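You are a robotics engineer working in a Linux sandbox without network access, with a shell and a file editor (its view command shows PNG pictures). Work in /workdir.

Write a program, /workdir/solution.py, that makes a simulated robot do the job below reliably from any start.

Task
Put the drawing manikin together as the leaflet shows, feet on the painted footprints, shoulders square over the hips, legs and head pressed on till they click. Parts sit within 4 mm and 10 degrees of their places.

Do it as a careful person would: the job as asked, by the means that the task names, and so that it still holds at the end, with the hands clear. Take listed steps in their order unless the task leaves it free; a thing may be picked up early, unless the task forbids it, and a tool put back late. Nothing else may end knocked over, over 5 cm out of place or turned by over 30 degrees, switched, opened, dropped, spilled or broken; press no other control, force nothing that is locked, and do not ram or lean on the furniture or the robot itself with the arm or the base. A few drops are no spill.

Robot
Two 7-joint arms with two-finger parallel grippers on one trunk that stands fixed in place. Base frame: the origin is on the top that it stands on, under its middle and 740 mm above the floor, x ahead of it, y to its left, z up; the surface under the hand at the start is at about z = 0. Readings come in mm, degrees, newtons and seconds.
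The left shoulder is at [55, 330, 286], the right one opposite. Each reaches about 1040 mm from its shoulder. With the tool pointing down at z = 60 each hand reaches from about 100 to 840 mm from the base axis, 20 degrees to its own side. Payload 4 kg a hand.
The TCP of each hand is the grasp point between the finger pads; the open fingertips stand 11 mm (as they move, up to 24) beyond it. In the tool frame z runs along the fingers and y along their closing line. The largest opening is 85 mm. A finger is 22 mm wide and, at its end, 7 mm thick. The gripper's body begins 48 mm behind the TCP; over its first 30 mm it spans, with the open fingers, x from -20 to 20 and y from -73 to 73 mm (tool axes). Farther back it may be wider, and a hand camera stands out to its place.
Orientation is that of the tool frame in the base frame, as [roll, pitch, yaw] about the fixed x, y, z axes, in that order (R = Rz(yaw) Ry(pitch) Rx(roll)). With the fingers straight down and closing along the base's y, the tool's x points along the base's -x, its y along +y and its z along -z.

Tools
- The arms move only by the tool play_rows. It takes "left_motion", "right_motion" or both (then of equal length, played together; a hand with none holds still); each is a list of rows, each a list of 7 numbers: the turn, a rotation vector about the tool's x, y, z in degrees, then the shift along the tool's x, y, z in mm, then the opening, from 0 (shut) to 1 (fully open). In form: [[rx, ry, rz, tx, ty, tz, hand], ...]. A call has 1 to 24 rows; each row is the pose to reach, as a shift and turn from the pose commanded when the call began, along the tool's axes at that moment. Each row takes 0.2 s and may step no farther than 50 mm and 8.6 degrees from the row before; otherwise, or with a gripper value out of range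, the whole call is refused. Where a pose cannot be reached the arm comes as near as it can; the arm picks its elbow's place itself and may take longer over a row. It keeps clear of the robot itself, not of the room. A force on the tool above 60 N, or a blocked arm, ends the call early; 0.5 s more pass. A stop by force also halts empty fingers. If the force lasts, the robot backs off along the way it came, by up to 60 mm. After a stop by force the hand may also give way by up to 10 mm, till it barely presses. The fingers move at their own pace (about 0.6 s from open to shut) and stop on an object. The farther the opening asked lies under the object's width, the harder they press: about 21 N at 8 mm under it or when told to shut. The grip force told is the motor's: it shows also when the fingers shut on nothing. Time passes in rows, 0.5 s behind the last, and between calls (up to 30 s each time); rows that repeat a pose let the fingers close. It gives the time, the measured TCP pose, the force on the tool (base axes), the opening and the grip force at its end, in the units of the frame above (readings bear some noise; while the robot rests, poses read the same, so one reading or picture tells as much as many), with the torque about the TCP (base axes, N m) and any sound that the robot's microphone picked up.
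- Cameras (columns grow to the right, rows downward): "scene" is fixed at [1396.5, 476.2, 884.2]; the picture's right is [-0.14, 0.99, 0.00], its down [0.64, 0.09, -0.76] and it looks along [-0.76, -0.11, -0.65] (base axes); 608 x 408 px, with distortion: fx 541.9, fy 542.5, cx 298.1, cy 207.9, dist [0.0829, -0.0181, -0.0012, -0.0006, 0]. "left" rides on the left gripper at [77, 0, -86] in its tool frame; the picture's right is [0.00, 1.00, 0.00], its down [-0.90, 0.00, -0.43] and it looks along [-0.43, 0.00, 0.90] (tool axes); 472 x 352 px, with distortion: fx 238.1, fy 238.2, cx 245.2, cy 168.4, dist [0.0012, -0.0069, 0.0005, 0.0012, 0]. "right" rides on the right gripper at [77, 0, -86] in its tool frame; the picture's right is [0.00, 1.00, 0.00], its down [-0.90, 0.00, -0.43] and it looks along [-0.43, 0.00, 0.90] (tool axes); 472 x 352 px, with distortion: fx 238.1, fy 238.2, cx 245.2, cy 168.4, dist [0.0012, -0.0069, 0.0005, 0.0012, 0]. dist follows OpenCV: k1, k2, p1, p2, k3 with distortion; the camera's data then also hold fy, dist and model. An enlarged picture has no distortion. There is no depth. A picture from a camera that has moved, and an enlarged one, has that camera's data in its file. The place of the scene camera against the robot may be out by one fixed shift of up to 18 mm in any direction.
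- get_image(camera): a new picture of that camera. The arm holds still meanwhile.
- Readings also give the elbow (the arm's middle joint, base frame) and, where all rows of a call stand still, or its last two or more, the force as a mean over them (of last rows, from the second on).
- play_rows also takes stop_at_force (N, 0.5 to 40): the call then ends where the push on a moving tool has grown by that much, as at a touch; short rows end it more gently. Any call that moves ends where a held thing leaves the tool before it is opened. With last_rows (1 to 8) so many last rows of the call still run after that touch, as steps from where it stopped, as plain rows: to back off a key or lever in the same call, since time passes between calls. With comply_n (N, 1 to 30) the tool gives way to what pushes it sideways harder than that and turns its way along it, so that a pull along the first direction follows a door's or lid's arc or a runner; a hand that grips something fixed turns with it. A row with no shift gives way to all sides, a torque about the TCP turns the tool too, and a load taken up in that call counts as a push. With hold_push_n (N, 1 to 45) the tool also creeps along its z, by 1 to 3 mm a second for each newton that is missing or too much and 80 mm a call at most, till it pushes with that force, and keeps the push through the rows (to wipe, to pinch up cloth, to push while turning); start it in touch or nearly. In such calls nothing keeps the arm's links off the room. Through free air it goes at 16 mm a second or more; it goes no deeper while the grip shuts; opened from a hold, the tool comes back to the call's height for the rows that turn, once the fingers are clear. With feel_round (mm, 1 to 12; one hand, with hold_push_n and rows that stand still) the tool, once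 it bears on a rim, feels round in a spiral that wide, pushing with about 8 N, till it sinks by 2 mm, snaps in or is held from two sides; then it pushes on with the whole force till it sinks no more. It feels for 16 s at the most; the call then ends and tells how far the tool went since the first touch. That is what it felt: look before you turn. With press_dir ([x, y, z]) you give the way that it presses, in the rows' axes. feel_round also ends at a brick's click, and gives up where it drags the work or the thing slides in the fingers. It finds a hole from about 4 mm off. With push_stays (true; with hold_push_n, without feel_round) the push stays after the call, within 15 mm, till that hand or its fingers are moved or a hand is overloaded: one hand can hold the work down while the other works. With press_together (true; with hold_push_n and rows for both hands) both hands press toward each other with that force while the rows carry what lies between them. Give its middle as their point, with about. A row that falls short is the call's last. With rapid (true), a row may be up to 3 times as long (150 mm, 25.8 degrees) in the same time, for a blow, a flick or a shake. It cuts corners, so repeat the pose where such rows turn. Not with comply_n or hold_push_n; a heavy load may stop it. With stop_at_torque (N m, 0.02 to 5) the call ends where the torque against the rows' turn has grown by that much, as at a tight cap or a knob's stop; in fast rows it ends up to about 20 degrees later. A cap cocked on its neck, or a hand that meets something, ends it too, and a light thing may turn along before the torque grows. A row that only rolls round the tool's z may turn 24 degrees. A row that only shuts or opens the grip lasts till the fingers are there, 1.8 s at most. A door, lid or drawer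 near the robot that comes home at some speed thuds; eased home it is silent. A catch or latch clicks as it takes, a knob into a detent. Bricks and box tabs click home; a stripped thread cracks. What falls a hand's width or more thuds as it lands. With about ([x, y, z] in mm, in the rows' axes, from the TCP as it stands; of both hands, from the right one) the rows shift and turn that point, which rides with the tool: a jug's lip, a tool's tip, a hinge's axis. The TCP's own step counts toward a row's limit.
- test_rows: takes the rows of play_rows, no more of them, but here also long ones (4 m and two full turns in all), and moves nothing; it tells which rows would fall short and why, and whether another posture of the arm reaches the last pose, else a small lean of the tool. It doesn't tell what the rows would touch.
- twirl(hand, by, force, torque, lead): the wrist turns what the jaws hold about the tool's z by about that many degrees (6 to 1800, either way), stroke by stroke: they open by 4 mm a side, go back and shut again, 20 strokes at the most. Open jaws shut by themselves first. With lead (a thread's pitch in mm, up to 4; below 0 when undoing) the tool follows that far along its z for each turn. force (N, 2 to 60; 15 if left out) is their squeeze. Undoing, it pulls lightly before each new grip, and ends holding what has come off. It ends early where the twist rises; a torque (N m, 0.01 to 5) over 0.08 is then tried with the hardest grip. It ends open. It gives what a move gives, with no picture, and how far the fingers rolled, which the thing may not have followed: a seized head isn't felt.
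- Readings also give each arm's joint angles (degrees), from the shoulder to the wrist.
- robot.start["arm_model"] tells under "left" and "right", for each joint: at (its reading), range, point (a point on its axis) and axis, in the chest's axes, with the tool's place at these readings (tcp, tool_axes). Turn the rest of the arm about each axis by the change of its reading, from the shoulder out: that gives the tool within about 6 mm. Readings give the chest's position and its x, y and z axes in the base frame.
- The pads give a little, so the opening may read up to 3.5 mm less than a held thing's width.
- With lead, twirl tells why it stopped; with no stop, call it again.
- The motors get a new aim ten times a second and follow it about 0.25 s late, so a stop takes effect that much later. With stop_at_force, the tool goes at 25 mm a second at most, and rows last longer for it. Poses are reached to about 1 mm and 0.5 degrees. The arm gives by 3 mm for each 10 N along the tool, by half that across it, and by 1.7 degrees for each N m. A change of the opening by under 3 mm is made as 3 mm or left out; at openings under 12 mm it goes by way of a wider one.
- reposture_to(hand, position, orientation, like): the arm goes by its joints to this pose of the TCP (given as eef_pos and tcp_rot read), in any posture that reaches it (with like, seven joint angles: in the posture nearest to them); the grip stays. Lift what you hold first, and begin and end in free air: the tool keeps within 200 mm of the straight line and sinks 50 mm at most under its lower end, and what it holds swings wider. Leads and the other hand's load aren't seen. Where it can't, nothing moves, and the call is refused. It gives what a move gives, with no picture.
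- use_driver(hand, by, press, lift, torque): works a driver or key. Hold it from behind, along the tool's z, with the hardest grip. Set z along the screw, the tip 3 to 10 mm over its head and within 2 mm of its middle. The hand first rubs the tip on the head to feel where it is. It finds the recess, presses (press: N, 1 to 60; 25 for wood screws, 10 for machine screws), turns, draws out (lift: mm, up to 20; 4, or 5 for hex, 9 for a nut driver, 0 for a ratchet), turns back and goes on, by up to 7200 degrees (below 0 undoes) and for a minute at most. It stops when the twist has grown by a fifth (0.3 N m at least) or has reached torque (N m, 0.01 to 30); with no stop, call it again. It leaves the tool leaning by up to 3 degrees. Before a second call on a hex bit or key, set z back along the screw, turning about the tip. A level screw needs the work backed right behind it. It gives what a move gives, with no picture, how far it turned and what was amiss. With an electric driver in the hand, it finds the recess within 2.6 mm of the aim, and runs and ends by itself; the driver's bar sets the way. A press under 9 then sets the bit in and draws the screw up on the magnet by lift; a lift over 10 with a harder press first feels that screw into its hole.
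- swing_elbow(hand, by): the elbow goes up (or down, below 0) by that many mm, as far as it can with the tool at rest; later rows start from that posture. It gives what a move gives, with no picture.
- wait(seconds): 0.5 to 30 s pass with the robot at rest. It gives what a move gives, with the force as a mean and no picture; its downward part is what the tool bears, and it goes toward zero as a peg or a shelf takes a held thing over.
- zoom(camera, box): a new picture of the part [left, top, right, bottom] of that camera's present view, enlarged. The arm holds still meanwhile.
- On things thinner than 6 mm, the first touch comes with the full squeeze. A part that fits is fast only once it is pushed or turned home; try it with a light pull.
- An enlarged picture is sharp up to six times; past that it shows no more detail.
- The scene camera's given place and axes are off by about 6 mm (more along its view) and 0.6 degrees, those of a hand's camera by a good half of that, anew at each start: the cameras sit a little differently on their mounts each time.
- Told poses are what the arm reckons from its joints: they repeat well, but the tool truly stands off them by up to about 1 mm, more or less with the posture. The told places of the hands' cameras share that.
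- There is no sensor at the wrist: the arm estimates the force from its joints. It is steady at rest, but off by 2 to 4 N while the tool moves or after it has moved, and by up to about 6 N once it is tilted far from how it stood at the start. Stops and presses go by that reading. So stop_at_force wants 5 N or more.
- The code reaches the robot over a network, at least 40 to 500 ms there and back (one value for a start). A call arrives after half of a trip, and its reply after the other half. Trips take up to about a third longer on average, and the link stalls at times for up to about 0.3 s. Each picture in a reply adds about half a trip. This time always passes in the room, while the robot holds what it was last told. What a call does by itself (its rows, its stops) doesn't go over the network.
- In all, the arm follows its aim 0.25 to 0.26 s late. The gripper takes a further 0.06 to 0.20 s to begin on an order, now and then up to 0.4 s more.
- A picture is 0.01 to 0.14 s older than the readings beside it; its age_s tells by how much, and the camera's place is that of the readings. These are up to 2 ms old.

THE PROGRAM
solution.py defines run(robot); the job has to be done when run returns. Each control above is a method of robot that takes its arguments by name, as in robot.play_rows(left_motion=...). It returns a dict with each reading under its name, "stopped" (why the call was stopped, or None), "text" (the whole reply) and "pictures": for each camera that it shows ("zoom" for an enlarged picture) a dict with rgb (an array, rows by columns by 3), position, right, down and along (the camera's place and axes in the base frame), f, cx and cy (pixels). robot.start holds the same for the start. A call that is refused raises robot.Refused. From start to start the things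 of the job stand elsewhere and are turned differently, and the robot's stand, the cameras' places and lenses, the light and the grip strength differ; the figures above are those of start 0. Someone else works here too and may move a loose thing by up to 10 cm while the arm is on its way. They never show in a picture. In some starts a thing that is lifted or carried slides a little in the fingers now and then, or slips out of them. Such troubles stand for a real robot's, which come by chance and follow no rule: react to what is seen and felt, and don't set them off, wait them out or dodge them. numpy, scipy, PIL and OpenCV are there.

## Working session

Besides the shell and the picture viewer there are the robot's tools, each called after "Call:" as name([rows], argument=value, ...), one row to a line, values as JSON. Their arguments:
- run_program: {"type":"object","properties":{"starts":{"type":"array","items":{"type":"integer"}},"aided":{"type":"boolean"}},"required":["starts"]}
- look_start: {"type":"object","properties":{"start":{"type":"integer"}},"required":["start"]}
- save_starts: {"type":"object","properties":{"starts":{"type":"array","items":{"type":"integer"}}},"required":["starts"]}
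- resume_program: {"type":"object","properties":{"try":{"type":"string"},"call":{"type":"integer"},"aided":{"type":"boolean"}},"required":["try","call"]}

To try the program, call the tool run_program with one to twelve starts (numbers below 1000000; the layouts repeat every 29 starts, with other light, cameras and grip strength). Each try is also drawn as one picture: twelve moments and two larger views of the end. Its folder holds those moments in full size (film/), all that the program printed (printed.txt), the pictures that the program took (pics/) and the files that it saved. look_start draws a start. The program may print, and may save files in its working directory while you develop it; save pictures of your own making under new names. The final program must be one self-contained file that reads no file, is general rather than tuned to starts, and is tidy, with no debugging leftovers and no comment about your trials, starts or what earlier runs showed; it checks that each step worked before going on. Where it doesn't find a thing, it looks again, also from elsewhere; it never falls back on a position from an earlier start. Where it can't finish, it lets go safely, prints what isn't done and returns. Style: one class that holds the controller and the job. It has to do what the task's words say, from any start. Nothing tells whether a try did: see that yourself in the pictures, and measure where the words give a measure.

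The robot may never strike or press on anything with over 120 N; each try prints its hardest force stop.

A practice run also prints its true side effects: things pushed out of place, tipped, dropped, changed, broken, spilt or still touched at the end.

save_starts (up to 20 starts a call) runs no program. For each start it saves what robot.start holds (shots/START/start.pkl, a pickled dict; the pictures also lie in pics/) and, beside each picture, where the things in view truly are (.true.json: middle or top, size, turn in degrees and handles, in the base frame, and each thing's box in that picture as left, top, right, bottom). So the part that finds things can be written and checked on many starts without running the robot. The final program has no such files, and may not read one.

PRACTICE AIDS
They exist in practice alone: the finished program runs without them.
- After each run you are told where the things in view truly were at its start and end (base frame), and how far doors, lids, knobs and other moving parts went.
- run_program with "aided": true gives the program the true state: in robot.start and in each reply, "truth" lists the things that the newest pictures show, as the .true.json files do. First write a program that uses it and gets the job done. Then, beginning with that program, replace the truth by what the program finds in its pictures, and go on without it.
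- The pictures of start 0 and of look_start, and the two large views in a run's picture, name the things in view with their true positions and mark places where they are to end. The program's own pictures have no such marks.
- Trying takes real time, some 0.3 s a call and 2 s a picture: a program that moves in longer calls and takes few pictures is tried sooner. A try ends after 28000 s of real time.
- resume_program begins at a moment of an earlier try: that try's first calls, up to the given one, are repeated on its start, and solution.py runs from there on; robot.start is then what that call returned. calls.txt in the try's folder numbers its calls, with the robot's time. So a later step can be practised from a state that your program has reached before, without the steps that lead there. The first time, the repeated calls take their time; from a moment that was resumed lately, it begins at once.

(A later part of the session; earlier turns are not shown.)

View /tmp/a.png

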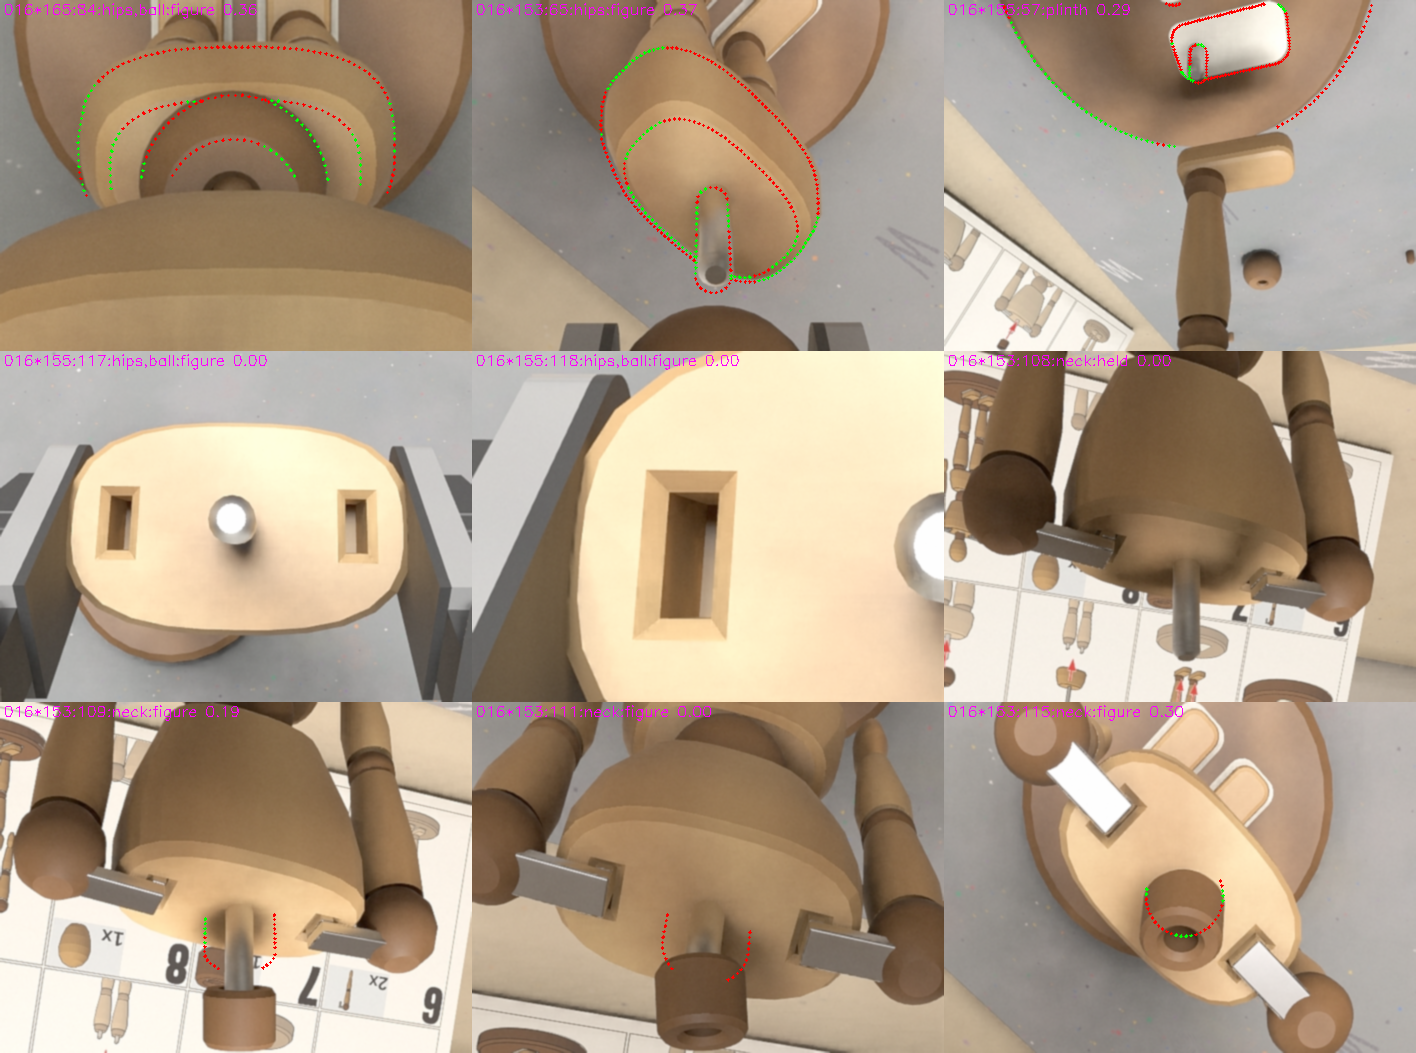

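```bash
cd /workdir; ls; cat /tmp/f.sh; echo; cat /tmp/b1.txt | bash /tmp/f.sh; cat /tmp/b2.txt | bash /tmp/f.sh; ps aux | grep python | head
```

```text
dev
pics
runs
shots
solution.py
src
src_ctx4
src_ctx5
src_ctx6
start0
grep -vE "^FAKE seated" | sed -E 's/FAKE seated.*//; s/The manikin is put together.//' | tr '\n' ' ' | sed 's/-- /\n/g' | cut -c1-330; echo



agent     7979  0.0  0.0   4320  2652 ?        S    05:13   0:00 grep python
```

```bash
cd /workdir; wc -l src/*.py; cat src/10_head.py src/15_shapes.py src/17_parts.py
```

```text
   347 src/10_head.py
   168 src/15_shapes.py
    79 src/17_parts.py
   187 src/20_vision.py
   170 src/25_detect.py
   421 src/30_motion.py
   276 src/40_look.py
   320 src/50_job.py
   203 src/60_main.py
  2171 total
"""Puts the drawing manikin together. Lengths are in mm, angles in degrees unless noted."""
from functools import cache
from types import SimpleNamespace

import cv2
import numpy as np
from scipy.optimize import linprog
from scipy.sparse import csr_matrix
from scipy.sparse.csgraph import dijkstra
from scipy.spatial import ConvexHull, KDTree
from scipy.spatial.distance import cdist
from scipy.spatial.transform import Rotation

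HANDS = ("left", "right")
UP = np.array([0.0, 0.0, 1.0])
MAX_OPENING = 85.0
PICK_PLAY, PUT_PLAY = 14.0, 6.0  # how much wider than a part the fingers open to take it and to leave it
LINK_MARGIN = 8.0  # more room for the arm's links, whose places are known less well than the hand's
SURE = 1.45  # the merit from which a part counts as recognised
SWING = 10.0  # more room for the hand while the arm changes its posture
TIGHT = 300  # the drawback of a change of posture that begins or ends close to things
JOINT_COSTS = np.array([0.3, 0.3, 0.2, 0.1, 0.15, 0.1, 0.1])
JOINT_SWEEPS = np.array([1, 2, 0.7, 1, 0.4, 0.5, 0.25])  # how much room each joint's turn takes


def changed(thing, **fields):
    """A copy of a record with some fields set anew."""
    return SimpleNamespace(**{**vars(thing), **fields})


# ---------------------------------------------------------------- poses

def unit(v):
    v = np.asarray(v, float)
    return v / np.maximum(np.linalg.norm(v, axis=-1, keepdims=True), 1e-9)


def pose(position=(0, 0, 0), axes=None):
    """A 4x4 pose."""
    result = np.eye(4)
    result[:3, 3] = position
    if axes is not None:
        result[:3, :3] = axes
    return result


def turn(axis, degrees):
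    """A 4x4 turn about 'x', 'y' or 'z'."""
    i, j = {"x": (1, 2), "y": (2, 0), "z": (0, 1)}[axis]
    c, s = np.cos(np.radians(degrees)), np.sin(np.radians(degrees))
    result = np.eye(4)
    result[i, i], result[i, j], result[j, i], result[j, j] = c, -s, s, c
    return result


def shift(x=0.0, y=0.0, z=0.0):
    return pose((x, y, z))


def motions(numbers):
    """Poses (n, 4, 4) from shifts and rotation vectors (n, 6)."""
    result = np.tile(np.eye(4), (len(numbers), 1, 1))
    result[:, :3, 3], result[:, :3, :3] = numbers[:, :3], Rotation.from_rotvec(numbers[:, 3:], degrees=True).as_matrix()
    return result


def inverse(a):
    return pose(-a[:3, :3].T @ a[:3, 3], a[:3, :3].T)


def squared(a):
    """A pose rid of rounding errors."""
    return pose(a[:3, 3], Rotation.from_matrix(a[:3, :3]).as_matrix())


def apply(a, points):
    return np.asarray(points, float) @ a[:3, :3].T + a[:3, 3]


def heading(a):
    return float(np.degrees(np.arctan2(a[1, 0], a[0, 0])))


def angles(a):
    """Roll, pitch and yaw of a pose."""
    yaw = heading(a)
    rest = turn("z", -yaw) @ a
    return [*np.degrees(np.arctan2((-rest[1, 2], -rest[2, 0]), (rest[1, 1], rest[0, 0]))).tolist(), yaw]


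def level(a):
    """A pose set flat on the table."""
    return shift(*a[:2, 3]) @ turn("z", heading(a))


def angle_between(u, v):
    return float(np.degrees(np.arccos(np.clip(unit(u) @ unit(v), -1, 1))))


def wrap(degrees, period=360.0):
    return (degrees + period / 2) % period - period / 2


def turning(a, b):
    """The angles between poses."""
    cosine = (np.sum(a[..., :3, :3] * b[..., :3, :3], (-2, -1)) - 1) / 2
    return np.degrees(np.arccos(np.clip(cosine, -1, 1)))


def apart(a, b):
    """Distance and angle between two poses."""
    return np.linalg.norm(a[:3, 3] - b[:3, 3]), turning(a, b)


def between(a, b, long_way=False, step=45.0, step_angle=8.0):
    """Poses from a (left out) to b; long_way rolls the tool the other way round."""
    x, y, z, w = Rotation.from_matrix(a[:3, :3].T @ b[:3, :3]).as_quat()
    roll = wrap(2 * np.degrees(np.arctan2(z, w)))
    lean = Rotation.from_matrix(b[:3, :3] @ turn("z", -roll)[:3, :3] @ a[:3, :3].T).as_rotvec()
    if long_way:
        roll -= np.copysign(360, roll)
    way = b[:3, 3] - a[:3, 3]
    turning = np.hypot(roll, np.degrees(np.linalg.norm(lean)))
    count = int(max(np.linalg.norm(way) / step, turning / step_angle)) + 1
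    return [pose(a[:3, 3] + way * s, Rotation.from_rotvec(lean * s).as_matrix() @ a[:3, :3]) @ turn("z", roll * s)
            for s in np.arange(1, count + 1) / count]


def block(place, half, corner=0.0):
    """An obstacle: a box about a pose, with its four edges along z rounded."""
    return SimpleNamespace(place=place, half=np.array(half, float) - (corner, corner, 0), corner=corner)


def rod(a, b, radius):
    a, b = np.asarray(a, float), np.asarray(b, float)
    axes = Rotation.align_vectors([b - a], [UP])[0].as_matrix()
    return block(pose((a + b) / 2, axes), (radius, radius, np.linalg.norm(b - a) / 2), radius)


def gaps(points, radii, blocks, far=60.0):
    """For each set of spheres (n, k, 3), its gap to each obstacle (n, blocks), capped at far."""
    result = np.full((len(points), len(blocks)), far)
    if not len(points):
        return result
    of_spheres, of_sets = points.mean(0), points.mean(1)
    middles = np.vstack([of_spheres, of_sets])
    spread = np.r_[np.linalg.norm(points - of_spheres, axis=2).max(0) + radii,
                   (np.linalg.norm(points - of_sets[:, None], axis=2) + radii).max(1)]
    for i, b in enumerate(blocks):
        near = box_distance(middles, b) - spread < far
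        spheres, sets = near[:len(radii)], near[len(radii):]
        if spheres.any() and sets.any():
            result[sets, i] = np.minimum((box_distance(points[sets][:, spheres], b) - radii[spheres]).min(1), far)
    return result


def box_distance(points, b):
    out = np.abs((points - b.place[:3, 3]) @ b.place[:3, :3]) - b.half
    return corner_distance(corner_distance(out[..., 0], out[..., 1]) - b.corner, out[..., 2])


def corner_distance(a, b):
    return np.hypot(np.maximum(a, 0), np.maximum(b, 0)) + np.minimum(np.maximum(a, b), 0)


def segment_distance(points, start, ends):
    """Distances of sets of points (n, k, 3) from the lines that run from one start to each of some ends (n, 3)."""
    points, lines = points - start, (ends - start)[:, None]
    share = np.clip((points * lines).sum(2) / (lines * lines).sum(2), 0, 1)
    return np.linalg.norm(points - share[..., None] * lines, axis=2)


def carry(poses, points):
    """Points (k, 3) as each of some poses (n, 4, 4) places them: (n, k, 3)."""
    return points @ poses[:, :3, :3].transpose(0, 2, 1) + poses[:, None, :3, 3]


# ---------------------------------------------------------------- the robot's build

CAMERA_MOUNT = shift(77, 0, -86) @ turn("y", -25.5) @ turn("z", 90)
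UPPER_ARM, FOREARM, WRIST_TO_TCP = 420.8, 314.4, 309.5


def fingertip(opening):
    """How far the fingertips stand beyond the TCP."""
    return np.sqrt(57.15 ** 2 - (opening / 2 - 5.6) ** 2) - 32.75


def hand_spheres(opening):
    """Spheres (x, y, z, radius) in the tool frame that cover the gripper, its camera and the wrist."""
    tip, side = fingertip(opening), opening / 2
    spheres = [(0, 0, -z, 43) for z in (90, 120, 150, 185, 220, 255)]
    spheres += [(55, 0, -112, 14), (84, 0, -97, 24), (-43, 0, -90, 23), (-43, 0, -110, 23)]
    for s in (-1, 1):
        spheres += [(x, s * (side + 3.6), tip - z, 3.6) for x in (-7.4, 7.4) for z in (5, 11, 18, 26, 34)]
        spheres += [(x, s * (side + 3.6), tip - 3.6, 3.6) for x in (-6, 0, 6)]
        spheres += [(0, s * (side + 7.5), tip - z, 7.5) for z in (13, 22, 31)]
        spheres += [(x, s * (side + 15), tip - 47, 12) for x in (-8, 8)]
        spheres += [(0, s * (side + 65) / 2, (tip - 112) / 2, 19), (0, s * 54, -70, 21), (0, s * 18, -67, 22),
                    (62, s * 26, -156, 28)]
    return np.array(spheres, float)


def jaws(width, play):
    """Spheres that cover the hand both on a part and opened round it."""
    return np.vstack([hand_spheres(width), hand_spheres(width + play)])


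def hand_gap(tools, spheres, blocks):
    """For each tool pose, the least gap between the hand and some obstacles."""
    return gaps(carry(tools, spheres[:, :3]), spheres[:, 3], blocks, 5.0).min(1)


def euler_zyz(axes, flipped):
    """Angles of the turns about z, y and z that give each of these matrices."""
    first = np.arctan2(axes[:, 1, 2], axes[:, 0, 2]) + flipped * np.pi
    second = np.arccos(np.clip(axes[:, 2, 2], -1, 1)) * (1 - 2 * flipped)
    third = np.arctan2(axes[:, 2, 1], -axes[:, 2, 0]) + flipped * np.pi
    return wrap(np.degrees(np.stack([first, second, third], 1)))


def read_arm(model, chest, joints):
    """The arm's joint axes and tool pose with all joints at zero, in the base frame.

    The second joint is kept to the side that it is on: the shelf leaves the upper arm no room to pass the upright."""
    moved, points, axes = chest, [], []
    for point, axis, reading in zip(model["point"], unit(model["axis"]), model["at"]):
        points.append(apply(moved, point))
        axes.append(moved[:3, :3] @ axis)
        back = Rotation.from_rotvec(-axis * np.radians(reading)).as_matrix()
        moved = moved @ pose(point - back @ point, back)
    axes = np.array(axes)
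    cross = np.array([np.cross(np.eye(3), axis) for axis in axes])
    tool = moved @ pose(model["tcp"], Rotation.from_matrix(np.array(model["tool_axes"]).T).as_matrix())
    limits = np.array(model["range"], float)
    limits[1, int(joints[1] < 0)] = 0
    return SimpleNamespace(points=np.array(points), axes=axes, cross=cross, tool=tool,
                           signs=np.sign(axes.sum(1)), limits=limits,
                           shoulder=np.array([*points[0][:2], points[1][2]]))


def forward(arm, joints):
    """Joint points (n, 7, 3), joint axes (n, 7, 3) and tool poses (n, 4, 4) for joint angles (n, 7)."""
    count, radians = len(joints), np.radians(joints)
    turned, moved = np.tile(np.eye(3), (count, 1, 1)), np.zeros((count, 3))
    points, axes = np.empty((count, 7, 3)), np.empty((count, 7, 3))
    for i in range(7):
        points[:, i], axes[:, i] = turned @ arm.points[i] + moved, turned @ arm.axes[i]
        a = radians[:, i, None, None]
        turned = turned @ (np.eye(3) + np.sin(a) * arm.cross[i] + (1 - np.cos(a)) * (arm.cross[i] @ arm.cross[i]))
        moved = points[:, i] - turned @ arm.points[i]
    tools = np.tile(np.eye(4), (count, 1, 1))
    tools[:, :3, :3], tools[:, :3, 3] = turned @ arm.tool[:3, :3], turned @ arm.tool[:3, 3] + moved
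    return points, axes, tools


def approach(arm, joints, goal, rounds=3):
    """Least joint motion toward a tool pose, as the arm itself does it; also tells the miss."""
    for i in range(rounds + 1):
        points, axes, tools = forward(arm, joints)
        spin = Rotation.from_matrix(goal[..., :3, :3] @ tools[:, :3, :3].transpose(0, 2, 1)).as_rotvec()
        miss = np.hstack([goal[..., :3, 3] - tools[:, :3, 3], 300 * spin])
        if i == rounds:
            return joints, np.linalg.norm(miss, axis=1)
        jacobian = np.concatenate([np.cross(axes, tools[:, None, :3, 3] - points), 300 * axes], 2)
        square = jacobian.transpose(0, 2, 1) @ jacobian + 25 * np.eye(6)
        joints = joints + np.degrees(jacobian @ np.linalg.solve(square, miss[..., None]))[..., 0]


def within_reach(arm, tools):
    """Whether the wrist can get to where these tool poses need it."""
    reach = np.linalg.norm(tools[..., :3, 3] - WRIST_TO_TCP * tools[..., :3, 2] - arm.shoulder, axis=-1)
    return (reach > 250) & (reach < UPPER_ARM + FOREARM - 12)


def postures(arm, goal):
    """Joint angles that reach a tool pose, for a range of elbow places."""
    if not within_reach(arm, goal):
        return np.empty((0, 7))
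    way = goal[:3, 3] - WRIST_TO_TCP * goal[:3, 2] - arm.shoulder
    reach = np.linalg.norm(way)
    along = way / reach
    above = unit(UP - along * along[2])
    swivel = np.radians(np.arange(-75, 76, 12.5))[:, None]
    foot = (UPPER_ARM ** 2 - FOREARM ** 2 + reach ** 2) / (2 * reach)
    outward = np.cos(swivel) * above + np.sin(swivel) * np.cross(along, above)
    elbow = foot * along + np.sqrt(UPPER_ARM ** 2 - foot ** 2) * outward
    upper, lower = unit(elbow), unit(way - elbow)
    hinge = unit(np.cross(upper, lower))
    upper_axes, lower_axes = (np.stack([np.cross(hinge, z), hinge, z], 2) for z in (upper, lower))
    bend = np.degrees(np.arccos((upper * lower).sum(1)))[:, None]
    wrist = lower_axes.transpose(0, 2, 1) @ goal[:3, :3] @ arm.tool[:3, :3].T
    joints = np.vstack([np.hstack([euler_zyz(upper_axes, i), bend, euler_zyz(wrist, j)])
                        for i in (0, 1) for j in (0, 1)]) * arm.signs
    joints = joints[limit_room(arm, joints) > 0]
    if len(joints):
        joints, miss = approach(arm, joints, goal)
        joints = joints[miss < 1.5]
    return joints


def hanging_postures(arm, random):
    """A spread of postures with the tool pointing about down; the first ones fold the arm in an upright plane."""
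    folded = [(0, b, 0, c, 0, 0, 0) for b in (24, 28) for c in (112, 124) for _ in range(2)]
    others = random.uniform((-170, 10, -170, 40, 0, 0, -160), (170, 65, 170, 140, 0, 0, 160), (60000, 7))
    joints = np.vstack([folded, others]) * (1, np.sign(arm.limits[1].sum()), 1, 1, 1, 1, 1)
    _, axes, tools = forward(arm, joints)
    hinge, along = axes[:, 3] * arm.signs[3], tools[:, :3, 2]
    joints[:, 4] = np.degrees(np.arctan2(-hinge[:, 2], -np.cross(hinge, along)[:, 2])) * arm.signs[4]
    joints[:, 5] = np.degrees(np.arccos(-along[:, 2])) * arm.signs[5]
    flipped, leaning = joints[len(folded)::4], joints[len(folded)::3]
    flipped[:, 4:6] = wrap(flipped[:, 4:6] * (1, -1) + (180, 0))
    leaning[:, 4:6] *= random.uniform(0, 1.2, (len(leaning), 2))
    joints[1:len(folded):2, 4:6] = np.c_[(165, -165, -165, 165), -joints[1:len(folded):2, 5]]
    joints = np.vstack([swung(joints[:len(folded)]), joints[len(folded):]])
    return joints[limit_room(arm, joints) > 5]


def swung(joints):
    """Some postures, each with the first joint at many angles."""
    return np.array([(first, *rest) for first in range(-165, 166, 15) for rest in joints[:, 1:]])


def limit_room(arm, joints):
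    """How far the nearest joint is from its end."""
    return np.minimum(joints - arm.limits[:, 0], arm.limits[:, 1] - joints).min(-1)


def rough_gap(arm, joints, blocks):
    """For each posture, the least gap between some obstacles and the elbow, the wrist or the hand's middle."""
    points, _, tools = forward(arm, joints)
    middles = np.stack([points[:, 3], points[:, 5], tools[:, :3] @ (20, 0, -110, 1), tools[:, :3, 3]], 1)
    return gaps(middles, np.array([64, 60, 65, 35]), blocks, 10.0).min(1)


def link_spheres(points, axes):
    """Centres and radii of spheres along upper arm and forearm and round the rims of the elbow's drum."""
    shoulder, elbow, wrist, hinge = points[:, 1], points[:, 3], points[:, 5], axes[:, 3]
    centres = [shoulder + (elbow - shoulder) * s for s in (0.15, 0.25, 0.35, 0.45, 0.55, 0.66, 0.77, 0.88, 1.0)]
    centres += [elbow + (wrist - elbow) * s for s in (0.17, 0.34, 0.5, 0.67, 0.84, 1.0)]
    radii = [70, 66, 62, 56, 53, 55, 57, 58, 49, 56, 53, 48, 46, 48, 50]
    along = axes[:, 2]
    across = np.cross(hinge, along)
    centres += [elbow + s * hinge + 32 * (np.cos(a) * along + np.sin(a) * across)
                for s in (-51, 51) for a in np.arange(8) * np.pi / 4]
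    centres += [elbow + s * hinge for s in (-24, 24)]
    return np.stack(centres, 1), np.array(radii + [16] * 16 + [49] * 2)


# ---------------------------------------------------------------- shapes

AROUND = np.radians(np.arange(5.625, 360, 11.25))
CIRCLE = np.column_stack([np.cos(AROUND), np.sin(AROUND)])
SQUARISH = 2.73


def oval(z, a, b=None, power=2.0, at=(0, 0)):
    """A level circle, or a squarish oval with half axes a and b."""
    flat = np.sign(CIRCLE) * np.abs(CIRCLE) ** (2 / power) * (a, b or a) * 1.003 + at
    return np.column_stack([flat, np.full(len(flat), z)])


def rectangle(z, a, b, corner=0.0, at=(0, 0)):
    """A level rectangle with half sides a and b and rounded corners."""
    flat = np.sign(CIRCLE) * (a - corner, b - corner) + CIRCLE * corner + at
    flat = flat if corner else flat[::8]
    return np.column_stack([flat, np.full(len(flat), z)])


def solid(tone, *rings):
    """A convex piece spanned by rings of points. Its tone is a key of EDGE_SIGNS."""
    points = np.vstack(rings)
    hull = ConvexHull(points)
    return SimpleNamespace(tone=tone, points=points[hull.vertices], planes=np.unique(hull.equations.round(4), axis=0),
                           volume=hull.volume)


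def turned(tone, *profile, at=(0, 0)):
    """A convex piece turned about z, from pairs of height and radius."""
    return solid(tone, *(oval(z, radius, at=at) for z, radius in profile))


def peg(base, top, at=(0, 0)):
    return turned("steel", (base, 3), (top - 1, 3), (top, 2), at=at)


def mark(tone, ring, lift=0.05):
    """A line on a level face; lift leads from it up, or down, to the open air."""
    return SimpleNamespace(tone=tone, points=ring, lift=np.array([0, 0, lift]))


def form(pieces, marks=()):
    """A body made of convex pieces, with the marks that show on its faces."""
    centre = np.average([p.points.mean(0) for p in pieces], 0, [p.volume for p in pieces])
    return SimpleNamespace(pieces=pieces, marks=list(marks), points=np.vstack([p.points for p in pieces]), centre=centre)


def joined(things):
    """One body, in the base frame, of several things as they stand."""
    pieces, marks = [], []
    for thing in things:
        back = inverse(thing.place)
        pieces += [changed(p, points=apply(thing.place, p.points), planes=p.planes @ back)
                   for p in SHAPES[thing.kind].pieces]
        marks += [changed(m, points=apply(thing.place, m.points), lift=thing.place[:3, :3] @ m.lift)
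                  for m in SHAPES[thing.kind].marks]
    return form(pieces, marks)


def body_blocks(body, place):
    """Obstacles that cover a body."""
    blocks = []
    for piece in body.pieces:
        low, high = piece.points.min(0), piece.points.max(0)
        half, middle = (high - low) / 2, (high + low) / 2
        cut = half[0] + half[1] - np.abs(piece.points - middle)[:, :2].sum(1).max()
        blocks.append(block(place @ pose(middle), half, min(cut / 0.586, *half[:2])))
    return blocks


def body_spheres(body, place):
    """Spheres (x, y, z, radius) that fill a body."""
    spheres = []
    for piece in body.pieces:
        low, high = piece.points.min(0), piece.points.max(0)
        radius = max((high - low).min() / 2, 2.0)
        spans = np.maximum(high - low - 2 * radius, 0)
        steps = [m + np.linspace(-s, s, int(np.ceil(s / radius - 0.1)) + 1) / 2 for m, s in zip((low + high) / 2, spans)]
        spheres += [(*centre, radius) for centre in apply(place, np.stack(np.meshgrid(*steps), -1).reshape(-1, 3))]
    return np.array(spheres)


def finger_pads(opening):
    """The pads and the fingers behind them, in the tool frame."""
    tip, pieces = fingertip(opening), []
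    face = np.vstack([rectangle(0, 11, 19, 5.4, (0, tip - 19))[:16], [(-11, tip - 38, 0), (11, tip - 38, 0)]])
    for side in (-1, 1):
        inner = side * (opening / 2 + 0.3)
        pieces.append(solid("black", *(face[:, [0, 2, 1]] + (0, inner + side * y, 0) for y in (0, 6.8))))
        pieces.append(solid("black", *(rectangle(tip - z, 6.4, half, at=(0, inner + side * (6.8 + half)))
                                       for z, half in ((6, 2.6), (11, 3.6), (38, 3.6)))))
    return form(pieces)


def finger_links(opening):
    """Pieces that cover the palm and the links between it and the fingers."""
    tip, pieces = fingertip(opening), [solid("black", rectangle(-50, 21, 30), rectangle(-62, 26, 36))]
    for side in (-1, 1):
        inner = side * opening / 2
        pieces.append(solid("black", rectangle(tip - 38, 13.5, 5, at=(0, inner + side * 12)),
                            rectangle(tip - 54, 19.5, 8, at=(0, inner + side * 12)),
                            rectangle(-62, 19.5, 9, at=(0, side * 18))))
        pieces.append(solid("black", rectangle(tip - 43, 13.5, 8, at=(0, inner + side * 15)),
                            rectangle(-64, 13.5, 10, at=(0, side * 63))))
    return form(pieces)


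def lofted(*profile):
    """A piece of light wood with a squarish oval section, from triples of height and half axes."""
    return solid("light", *(oval(z, a, b, SQUARISH) for z, a, b in profile))


def mirrored(height, *profile):
    return profile + tuple((height - z, radius) for z, radius in profile)


def bore(height):
    """The marks of a countersunk hole through a part."""
    return [mark("hole", oval(1.3, 3.3), -1.4), mark("hole", oval(height - 1.3, 3.3), 1.4)]


LEAFLET_LEAN = turn("x", -26)
PLINTH_ON_BOARD, RACK_ON_BOARD = shift(0, 30, 10), shift(250, 80, 10)
TABLE = rectangle(0, 885, 390, at=(0, 130))

# Each shape's origin is where it is seated; z is up and a standing figure faces -y.
SHAPES = {
    "plinth": form(
        [turned("dark", (0, 62), (16, 62), (20, 57.8)), peg(20, 32, (-14, 0)), peg(20, 32, (14, 0))],
        [mark("white", rectangle(20, 10.8, 20.25, 6, (x, -12))) for x in (-14, 14)]),
    "rack": form([solid("dark", rectangle(0, 27.1, 13, 0.9), rectangle(125, 27.1, 13, 0.9))]),
    "board": form([solid("grey", rectangle(0, 380, 150), rectangle(10, 380, 150))]),
    "leaflet": form([solid("white", *(apply(LEAFLET_LEAN, rectangle(z, 210, 2, at=(0, 2))) for z in (0, 297)))]),
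    "stud": form([turned("dark", (0, 3.2), (9, 3.2))]),
    "leg": form([
        solid("light", *(rectangle(z, 8.45 - d, 20 - d, 5.8 - d, (0, -11))
                         for z, d in ((0, 1), (1, 0), (6.8, 0), (8.3, 1.4)))),
        turned("dark", (8.3, 6.7), (12.7, 7.35), (17.9, 6)),
        turned("light", (17.9, 6.2), (40.2, 7.95), (53, 8.7), (64.1, 7.45)),
        turned("dark", (64.1, 6), (66.5, 7.8), (71.2, 7.8), (73.8, 5.8)),
        turned("light", (73.8, 7.95), (96, 10.35), (112.2, 11.35), (120.5, 10.4)),
        turned("dark", (120.5, 10.3), (125.2, 8.8), (128.3, 7.45)), peg(128.3, 139)],
        [mark("crease", oval(128.3, 7.45))]),
    "hips": form([lofted((0, 24.85, 14.8), (4, 26.95, 16), (16, 25.95, 15.2), (28.1, 21.85, 12.95), (30.1, 19.3, 11.5)),
                  peg(30.1, 62)], [mark("crease", oval(30.1, 19.3, 11.5, SQUARISH))]),
    "ball": form([turned("dark", *mirrored(20, (0, 9.5), (3.4, 12.1), (6.7, 13.4), (9.8, 13.75)))],
                 bore(20) + [mark("crease", oval(20, 9.5)), mark("crease", oval(0, 9.5), -0.05)]),
    "chest": form([lofted((0, 15.4, 10.2), (3, 19.95, 11.9), (22.3, 26, 15.65), (36.3, 28.3, 16.9), (48, 28.3, 16.7),
                          (51, 26.4, 15.7)), peg(51, 73.3)],
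                  [mark("hole", rectangle(49.55, 1.65, 4.15, at=(x, 0)), 1.55) for x in (-19.1, 19.1)]
                  + [mark("crease", oval(51, 26.4, 15.7, SQUARISH))]),
    "arm": form([
        turned("dark", (6.1, 4), (2.55, 8), (-2, 9.35), (-4.1, 9.4), (-7.4, 9), (-11.5, 7.5), at=(20.5, 0)),
        turned("light", (-11.5, 7.6), (-25.9, 8), (-48.4, 6), at=(20.5, 0)),
        turned("dark", (-48.4, 4.3), (-50.2, 6.1), (-54.8, 6.1), (-56.5, 4.3), at=(20.5, 0)),
        turned("light", (-56.5, 6.05), (-66.4, 6.6), (-89.5, 4.2), at=(20.5, 0)),
        solid("light", *(oval(z, a, b, at=(20.5, 0)) for z, a, b in
                         ((-89.5, 2.5, 3.35), (-97.6, 4, 6.7), (-106.8, 3.6, 6), (-112.7, 1.8, 3)))),
        solid("steel", *(rectangle(z, 9.5, 3.7, at=(8.25, 0)) for z in (0, 3.3))),
        solid("steel", *(rectangle(z, 1.25, 3.7) for z in (-10, 0)))]),
    "neck": form([turned("dark", *mirrored(12, (0, 6.5), (1, 7.5)))], bore(12)),
    "head": form([turned("light", (0, 6.8), (4, 9.6), (11, 12.3), (19.5, 13.5), (23.5, 13.3), (28.5, 12.1),
                         (33.7, 8.9), (36.4, 4))],
                 [mark("crease", oval(28.5, 12.1)), mark("crease", oval(33.7, 8.9)), mark("hole", oval(1.3, 3.3), -1.4)]),
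}


# ---------------------------------------------------------------- parts

def part(seats, rests_on, entry, sites, spins=1, flips=False, clicks=False, drops=(0,)):
    """How a part joins the figure.

    seats: its poses on the plinth; rests_on: the parts that show where that is; entry: how far it slides on;
    sites: where to grip it, as x, z and the widths across y and x; spins and flips: how it may be turned;
    drops: how far above its seat it may be left to slide down its peg."""
    return SimpleNamespace(seats=seats, rests_on=rests_on, entry=entry, sites=sites, spins=spins, flips=flips,
                           clicks=clicks, drops=drops)


PARTS = {
    "leg": part([shift(x, 0, 20) for x in (-14, 14)], ["plinth"], 12, [(0, 110, 22.7, 22.7), (0, 48, 17.5, 17.5)],
                clicks=True),
    "hips": part([shift(z=148.3)], ["leg"], 10.7, [(0, 10, 32, 53.6), (0, 19, 30.5, 52)], spins=2),
    "ball": part([shift(z=178.4)], ["hips"], 32, [(0, 10, 27.5, 27.5)], spins=12, flips=True, drops=(0, 6)),
    "chest": part([shift(z=198.4)], ["hips", "ball"], 12, [(0, 40, 33.8, 56.6)], spins=2),
    "arm": part([turn("z", a) @ shift(19.1, 0, 249.4) for a in (0, 180)], ["chest"], 10,
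                [(20.5, -4, 18.8, 18.8), (20.5, -26, 16, 16), (20.5, -62, 13, 13)]),
    "neck": part([shift(z=249.4)], ["chest"], 22.3, [(0, 6, 15, 15)], spins=12, flips=True, drops=(0, 4, 8)),
    "head": part([shift(z=261.4)], ["chest", "neck"], 10.3, [(0, 19, 27, 27)], spins=12, clicks=True),
}
ORDER = [kind for kind in PARTS for _ in PARTS[kind].seats]
RACK_SLOTS = [RACK_ON_BOARD @ turn("z", a) @ shift(19.1, 0, 125.3) @ turn("y", 3) for a in (0, 180)]
STATIONS = np.array([(0, -20, 10), (230, -20, 10), (-230, -20, 10), (120, -150, 10), (-120, -150, 10), (120, 90, 10),
                     (-120, 90, 10), (400, -120, 10), (-400, -120, 10), (380, 120, 10), (-380, 120, 10)], float)


@cache
def symmetries(kind):
    """The poses in which a part fills the same room as it does unmoved."""
    spins = [turn("z", 360 * i / PARTS[kind].spins) for i in range(PARTS[kind].spins)]
    flip = shift(z=SHAPES[kind].points[:, 2].max()) @ turn("x", 180)
    return spins + [spin @ flip for spin in spins if PARTS[kind].flips]


def tilt(poses):
    """How far tools are from pointing straight down."""
    return np.degrees(np.arccos(np.clip(-poses[..., 2, 2], -1, 1)))


def is_upright(kind, place):
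    """Whether a part stands as it does in the figure."""
    return place[2, 2] > 0.98 or (PARTS[kind].flips and place[2, 2] < -0.98)


def is_hanging(thing):
    """Whether a loose thing is an arm on the rack."""
    return thing.kind == "arm" and thing.place[2, 3] > 100


def grips_of(thing):
    """Ways to grip a part as it rests: tool poses in its frame, each with its width, site and drawback."""
    up, found = thing.place[2, :3], []
    level = np.degrees(np.arctan2(up[1], up[0])) if np.hypot(*up[:2]) > 0.2 else 0.0
    offsets = (0, -4, 4) if is_upright(thing.kind, thing.place) else (0, -4, 4, -7, 7)
    for rank, (x, z, across_y, across_x) in enumerate(PARTS[thing.kind].sites):
        for spin in np.arange(0, 360, 15) + level if across_y == across_x else (0, 90, 180, 270):
            width = across_x if spin % 180 == 90 else across_y
            for lean in range(-165, 181, 15):
                site = shift(x, 0, z) @ turn("z", spin) @ turn("y", lean) @ turn("x", 180)
                if tilt(thing.place @ site) < 62 and abs(up @ site[:3, 1]) < 0.45:
                    found += [SimpleNamespace(tool=site @ shift(off, 0, depth - fingertip(width)), width=width, site=site,
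                                              drawback=25 * rank + (width - across_y) + 120 / depth + 8 * abs(off))
                              for depth in (2.5, 4.5, 6, 8, 11, 15) for off in offsets]
    return found


def room_blocks(board):
    """The table, the board, and the wall with its shelf, brackets and peg rail."""
    boxes = [((-2000, -2000, -500), (2000, 2000, 0)), ((-380, -150, 0), (380, 150, 10)),
             ((-2000, 531, 0), (2000, 1500, 2000)), ((-2000, 290, 737), (2000, 1500, 2000)),
             ((-520, 516, 410), (120, 1500, 495))]
    boxes += [((x - 60, 390, 590), (x + 60, 1500, 800)) for x in (-620, 620)]
    pegs = [rod(*apply(board, [(x, 530, 450), (x, 450, 464)]), 11) for x in (-400, -200, 0)]
    return [block(board @ pose(np.add(low, high) / 2), np.subtract(high, low) / 2) for low, high in boxes] + pegs
```

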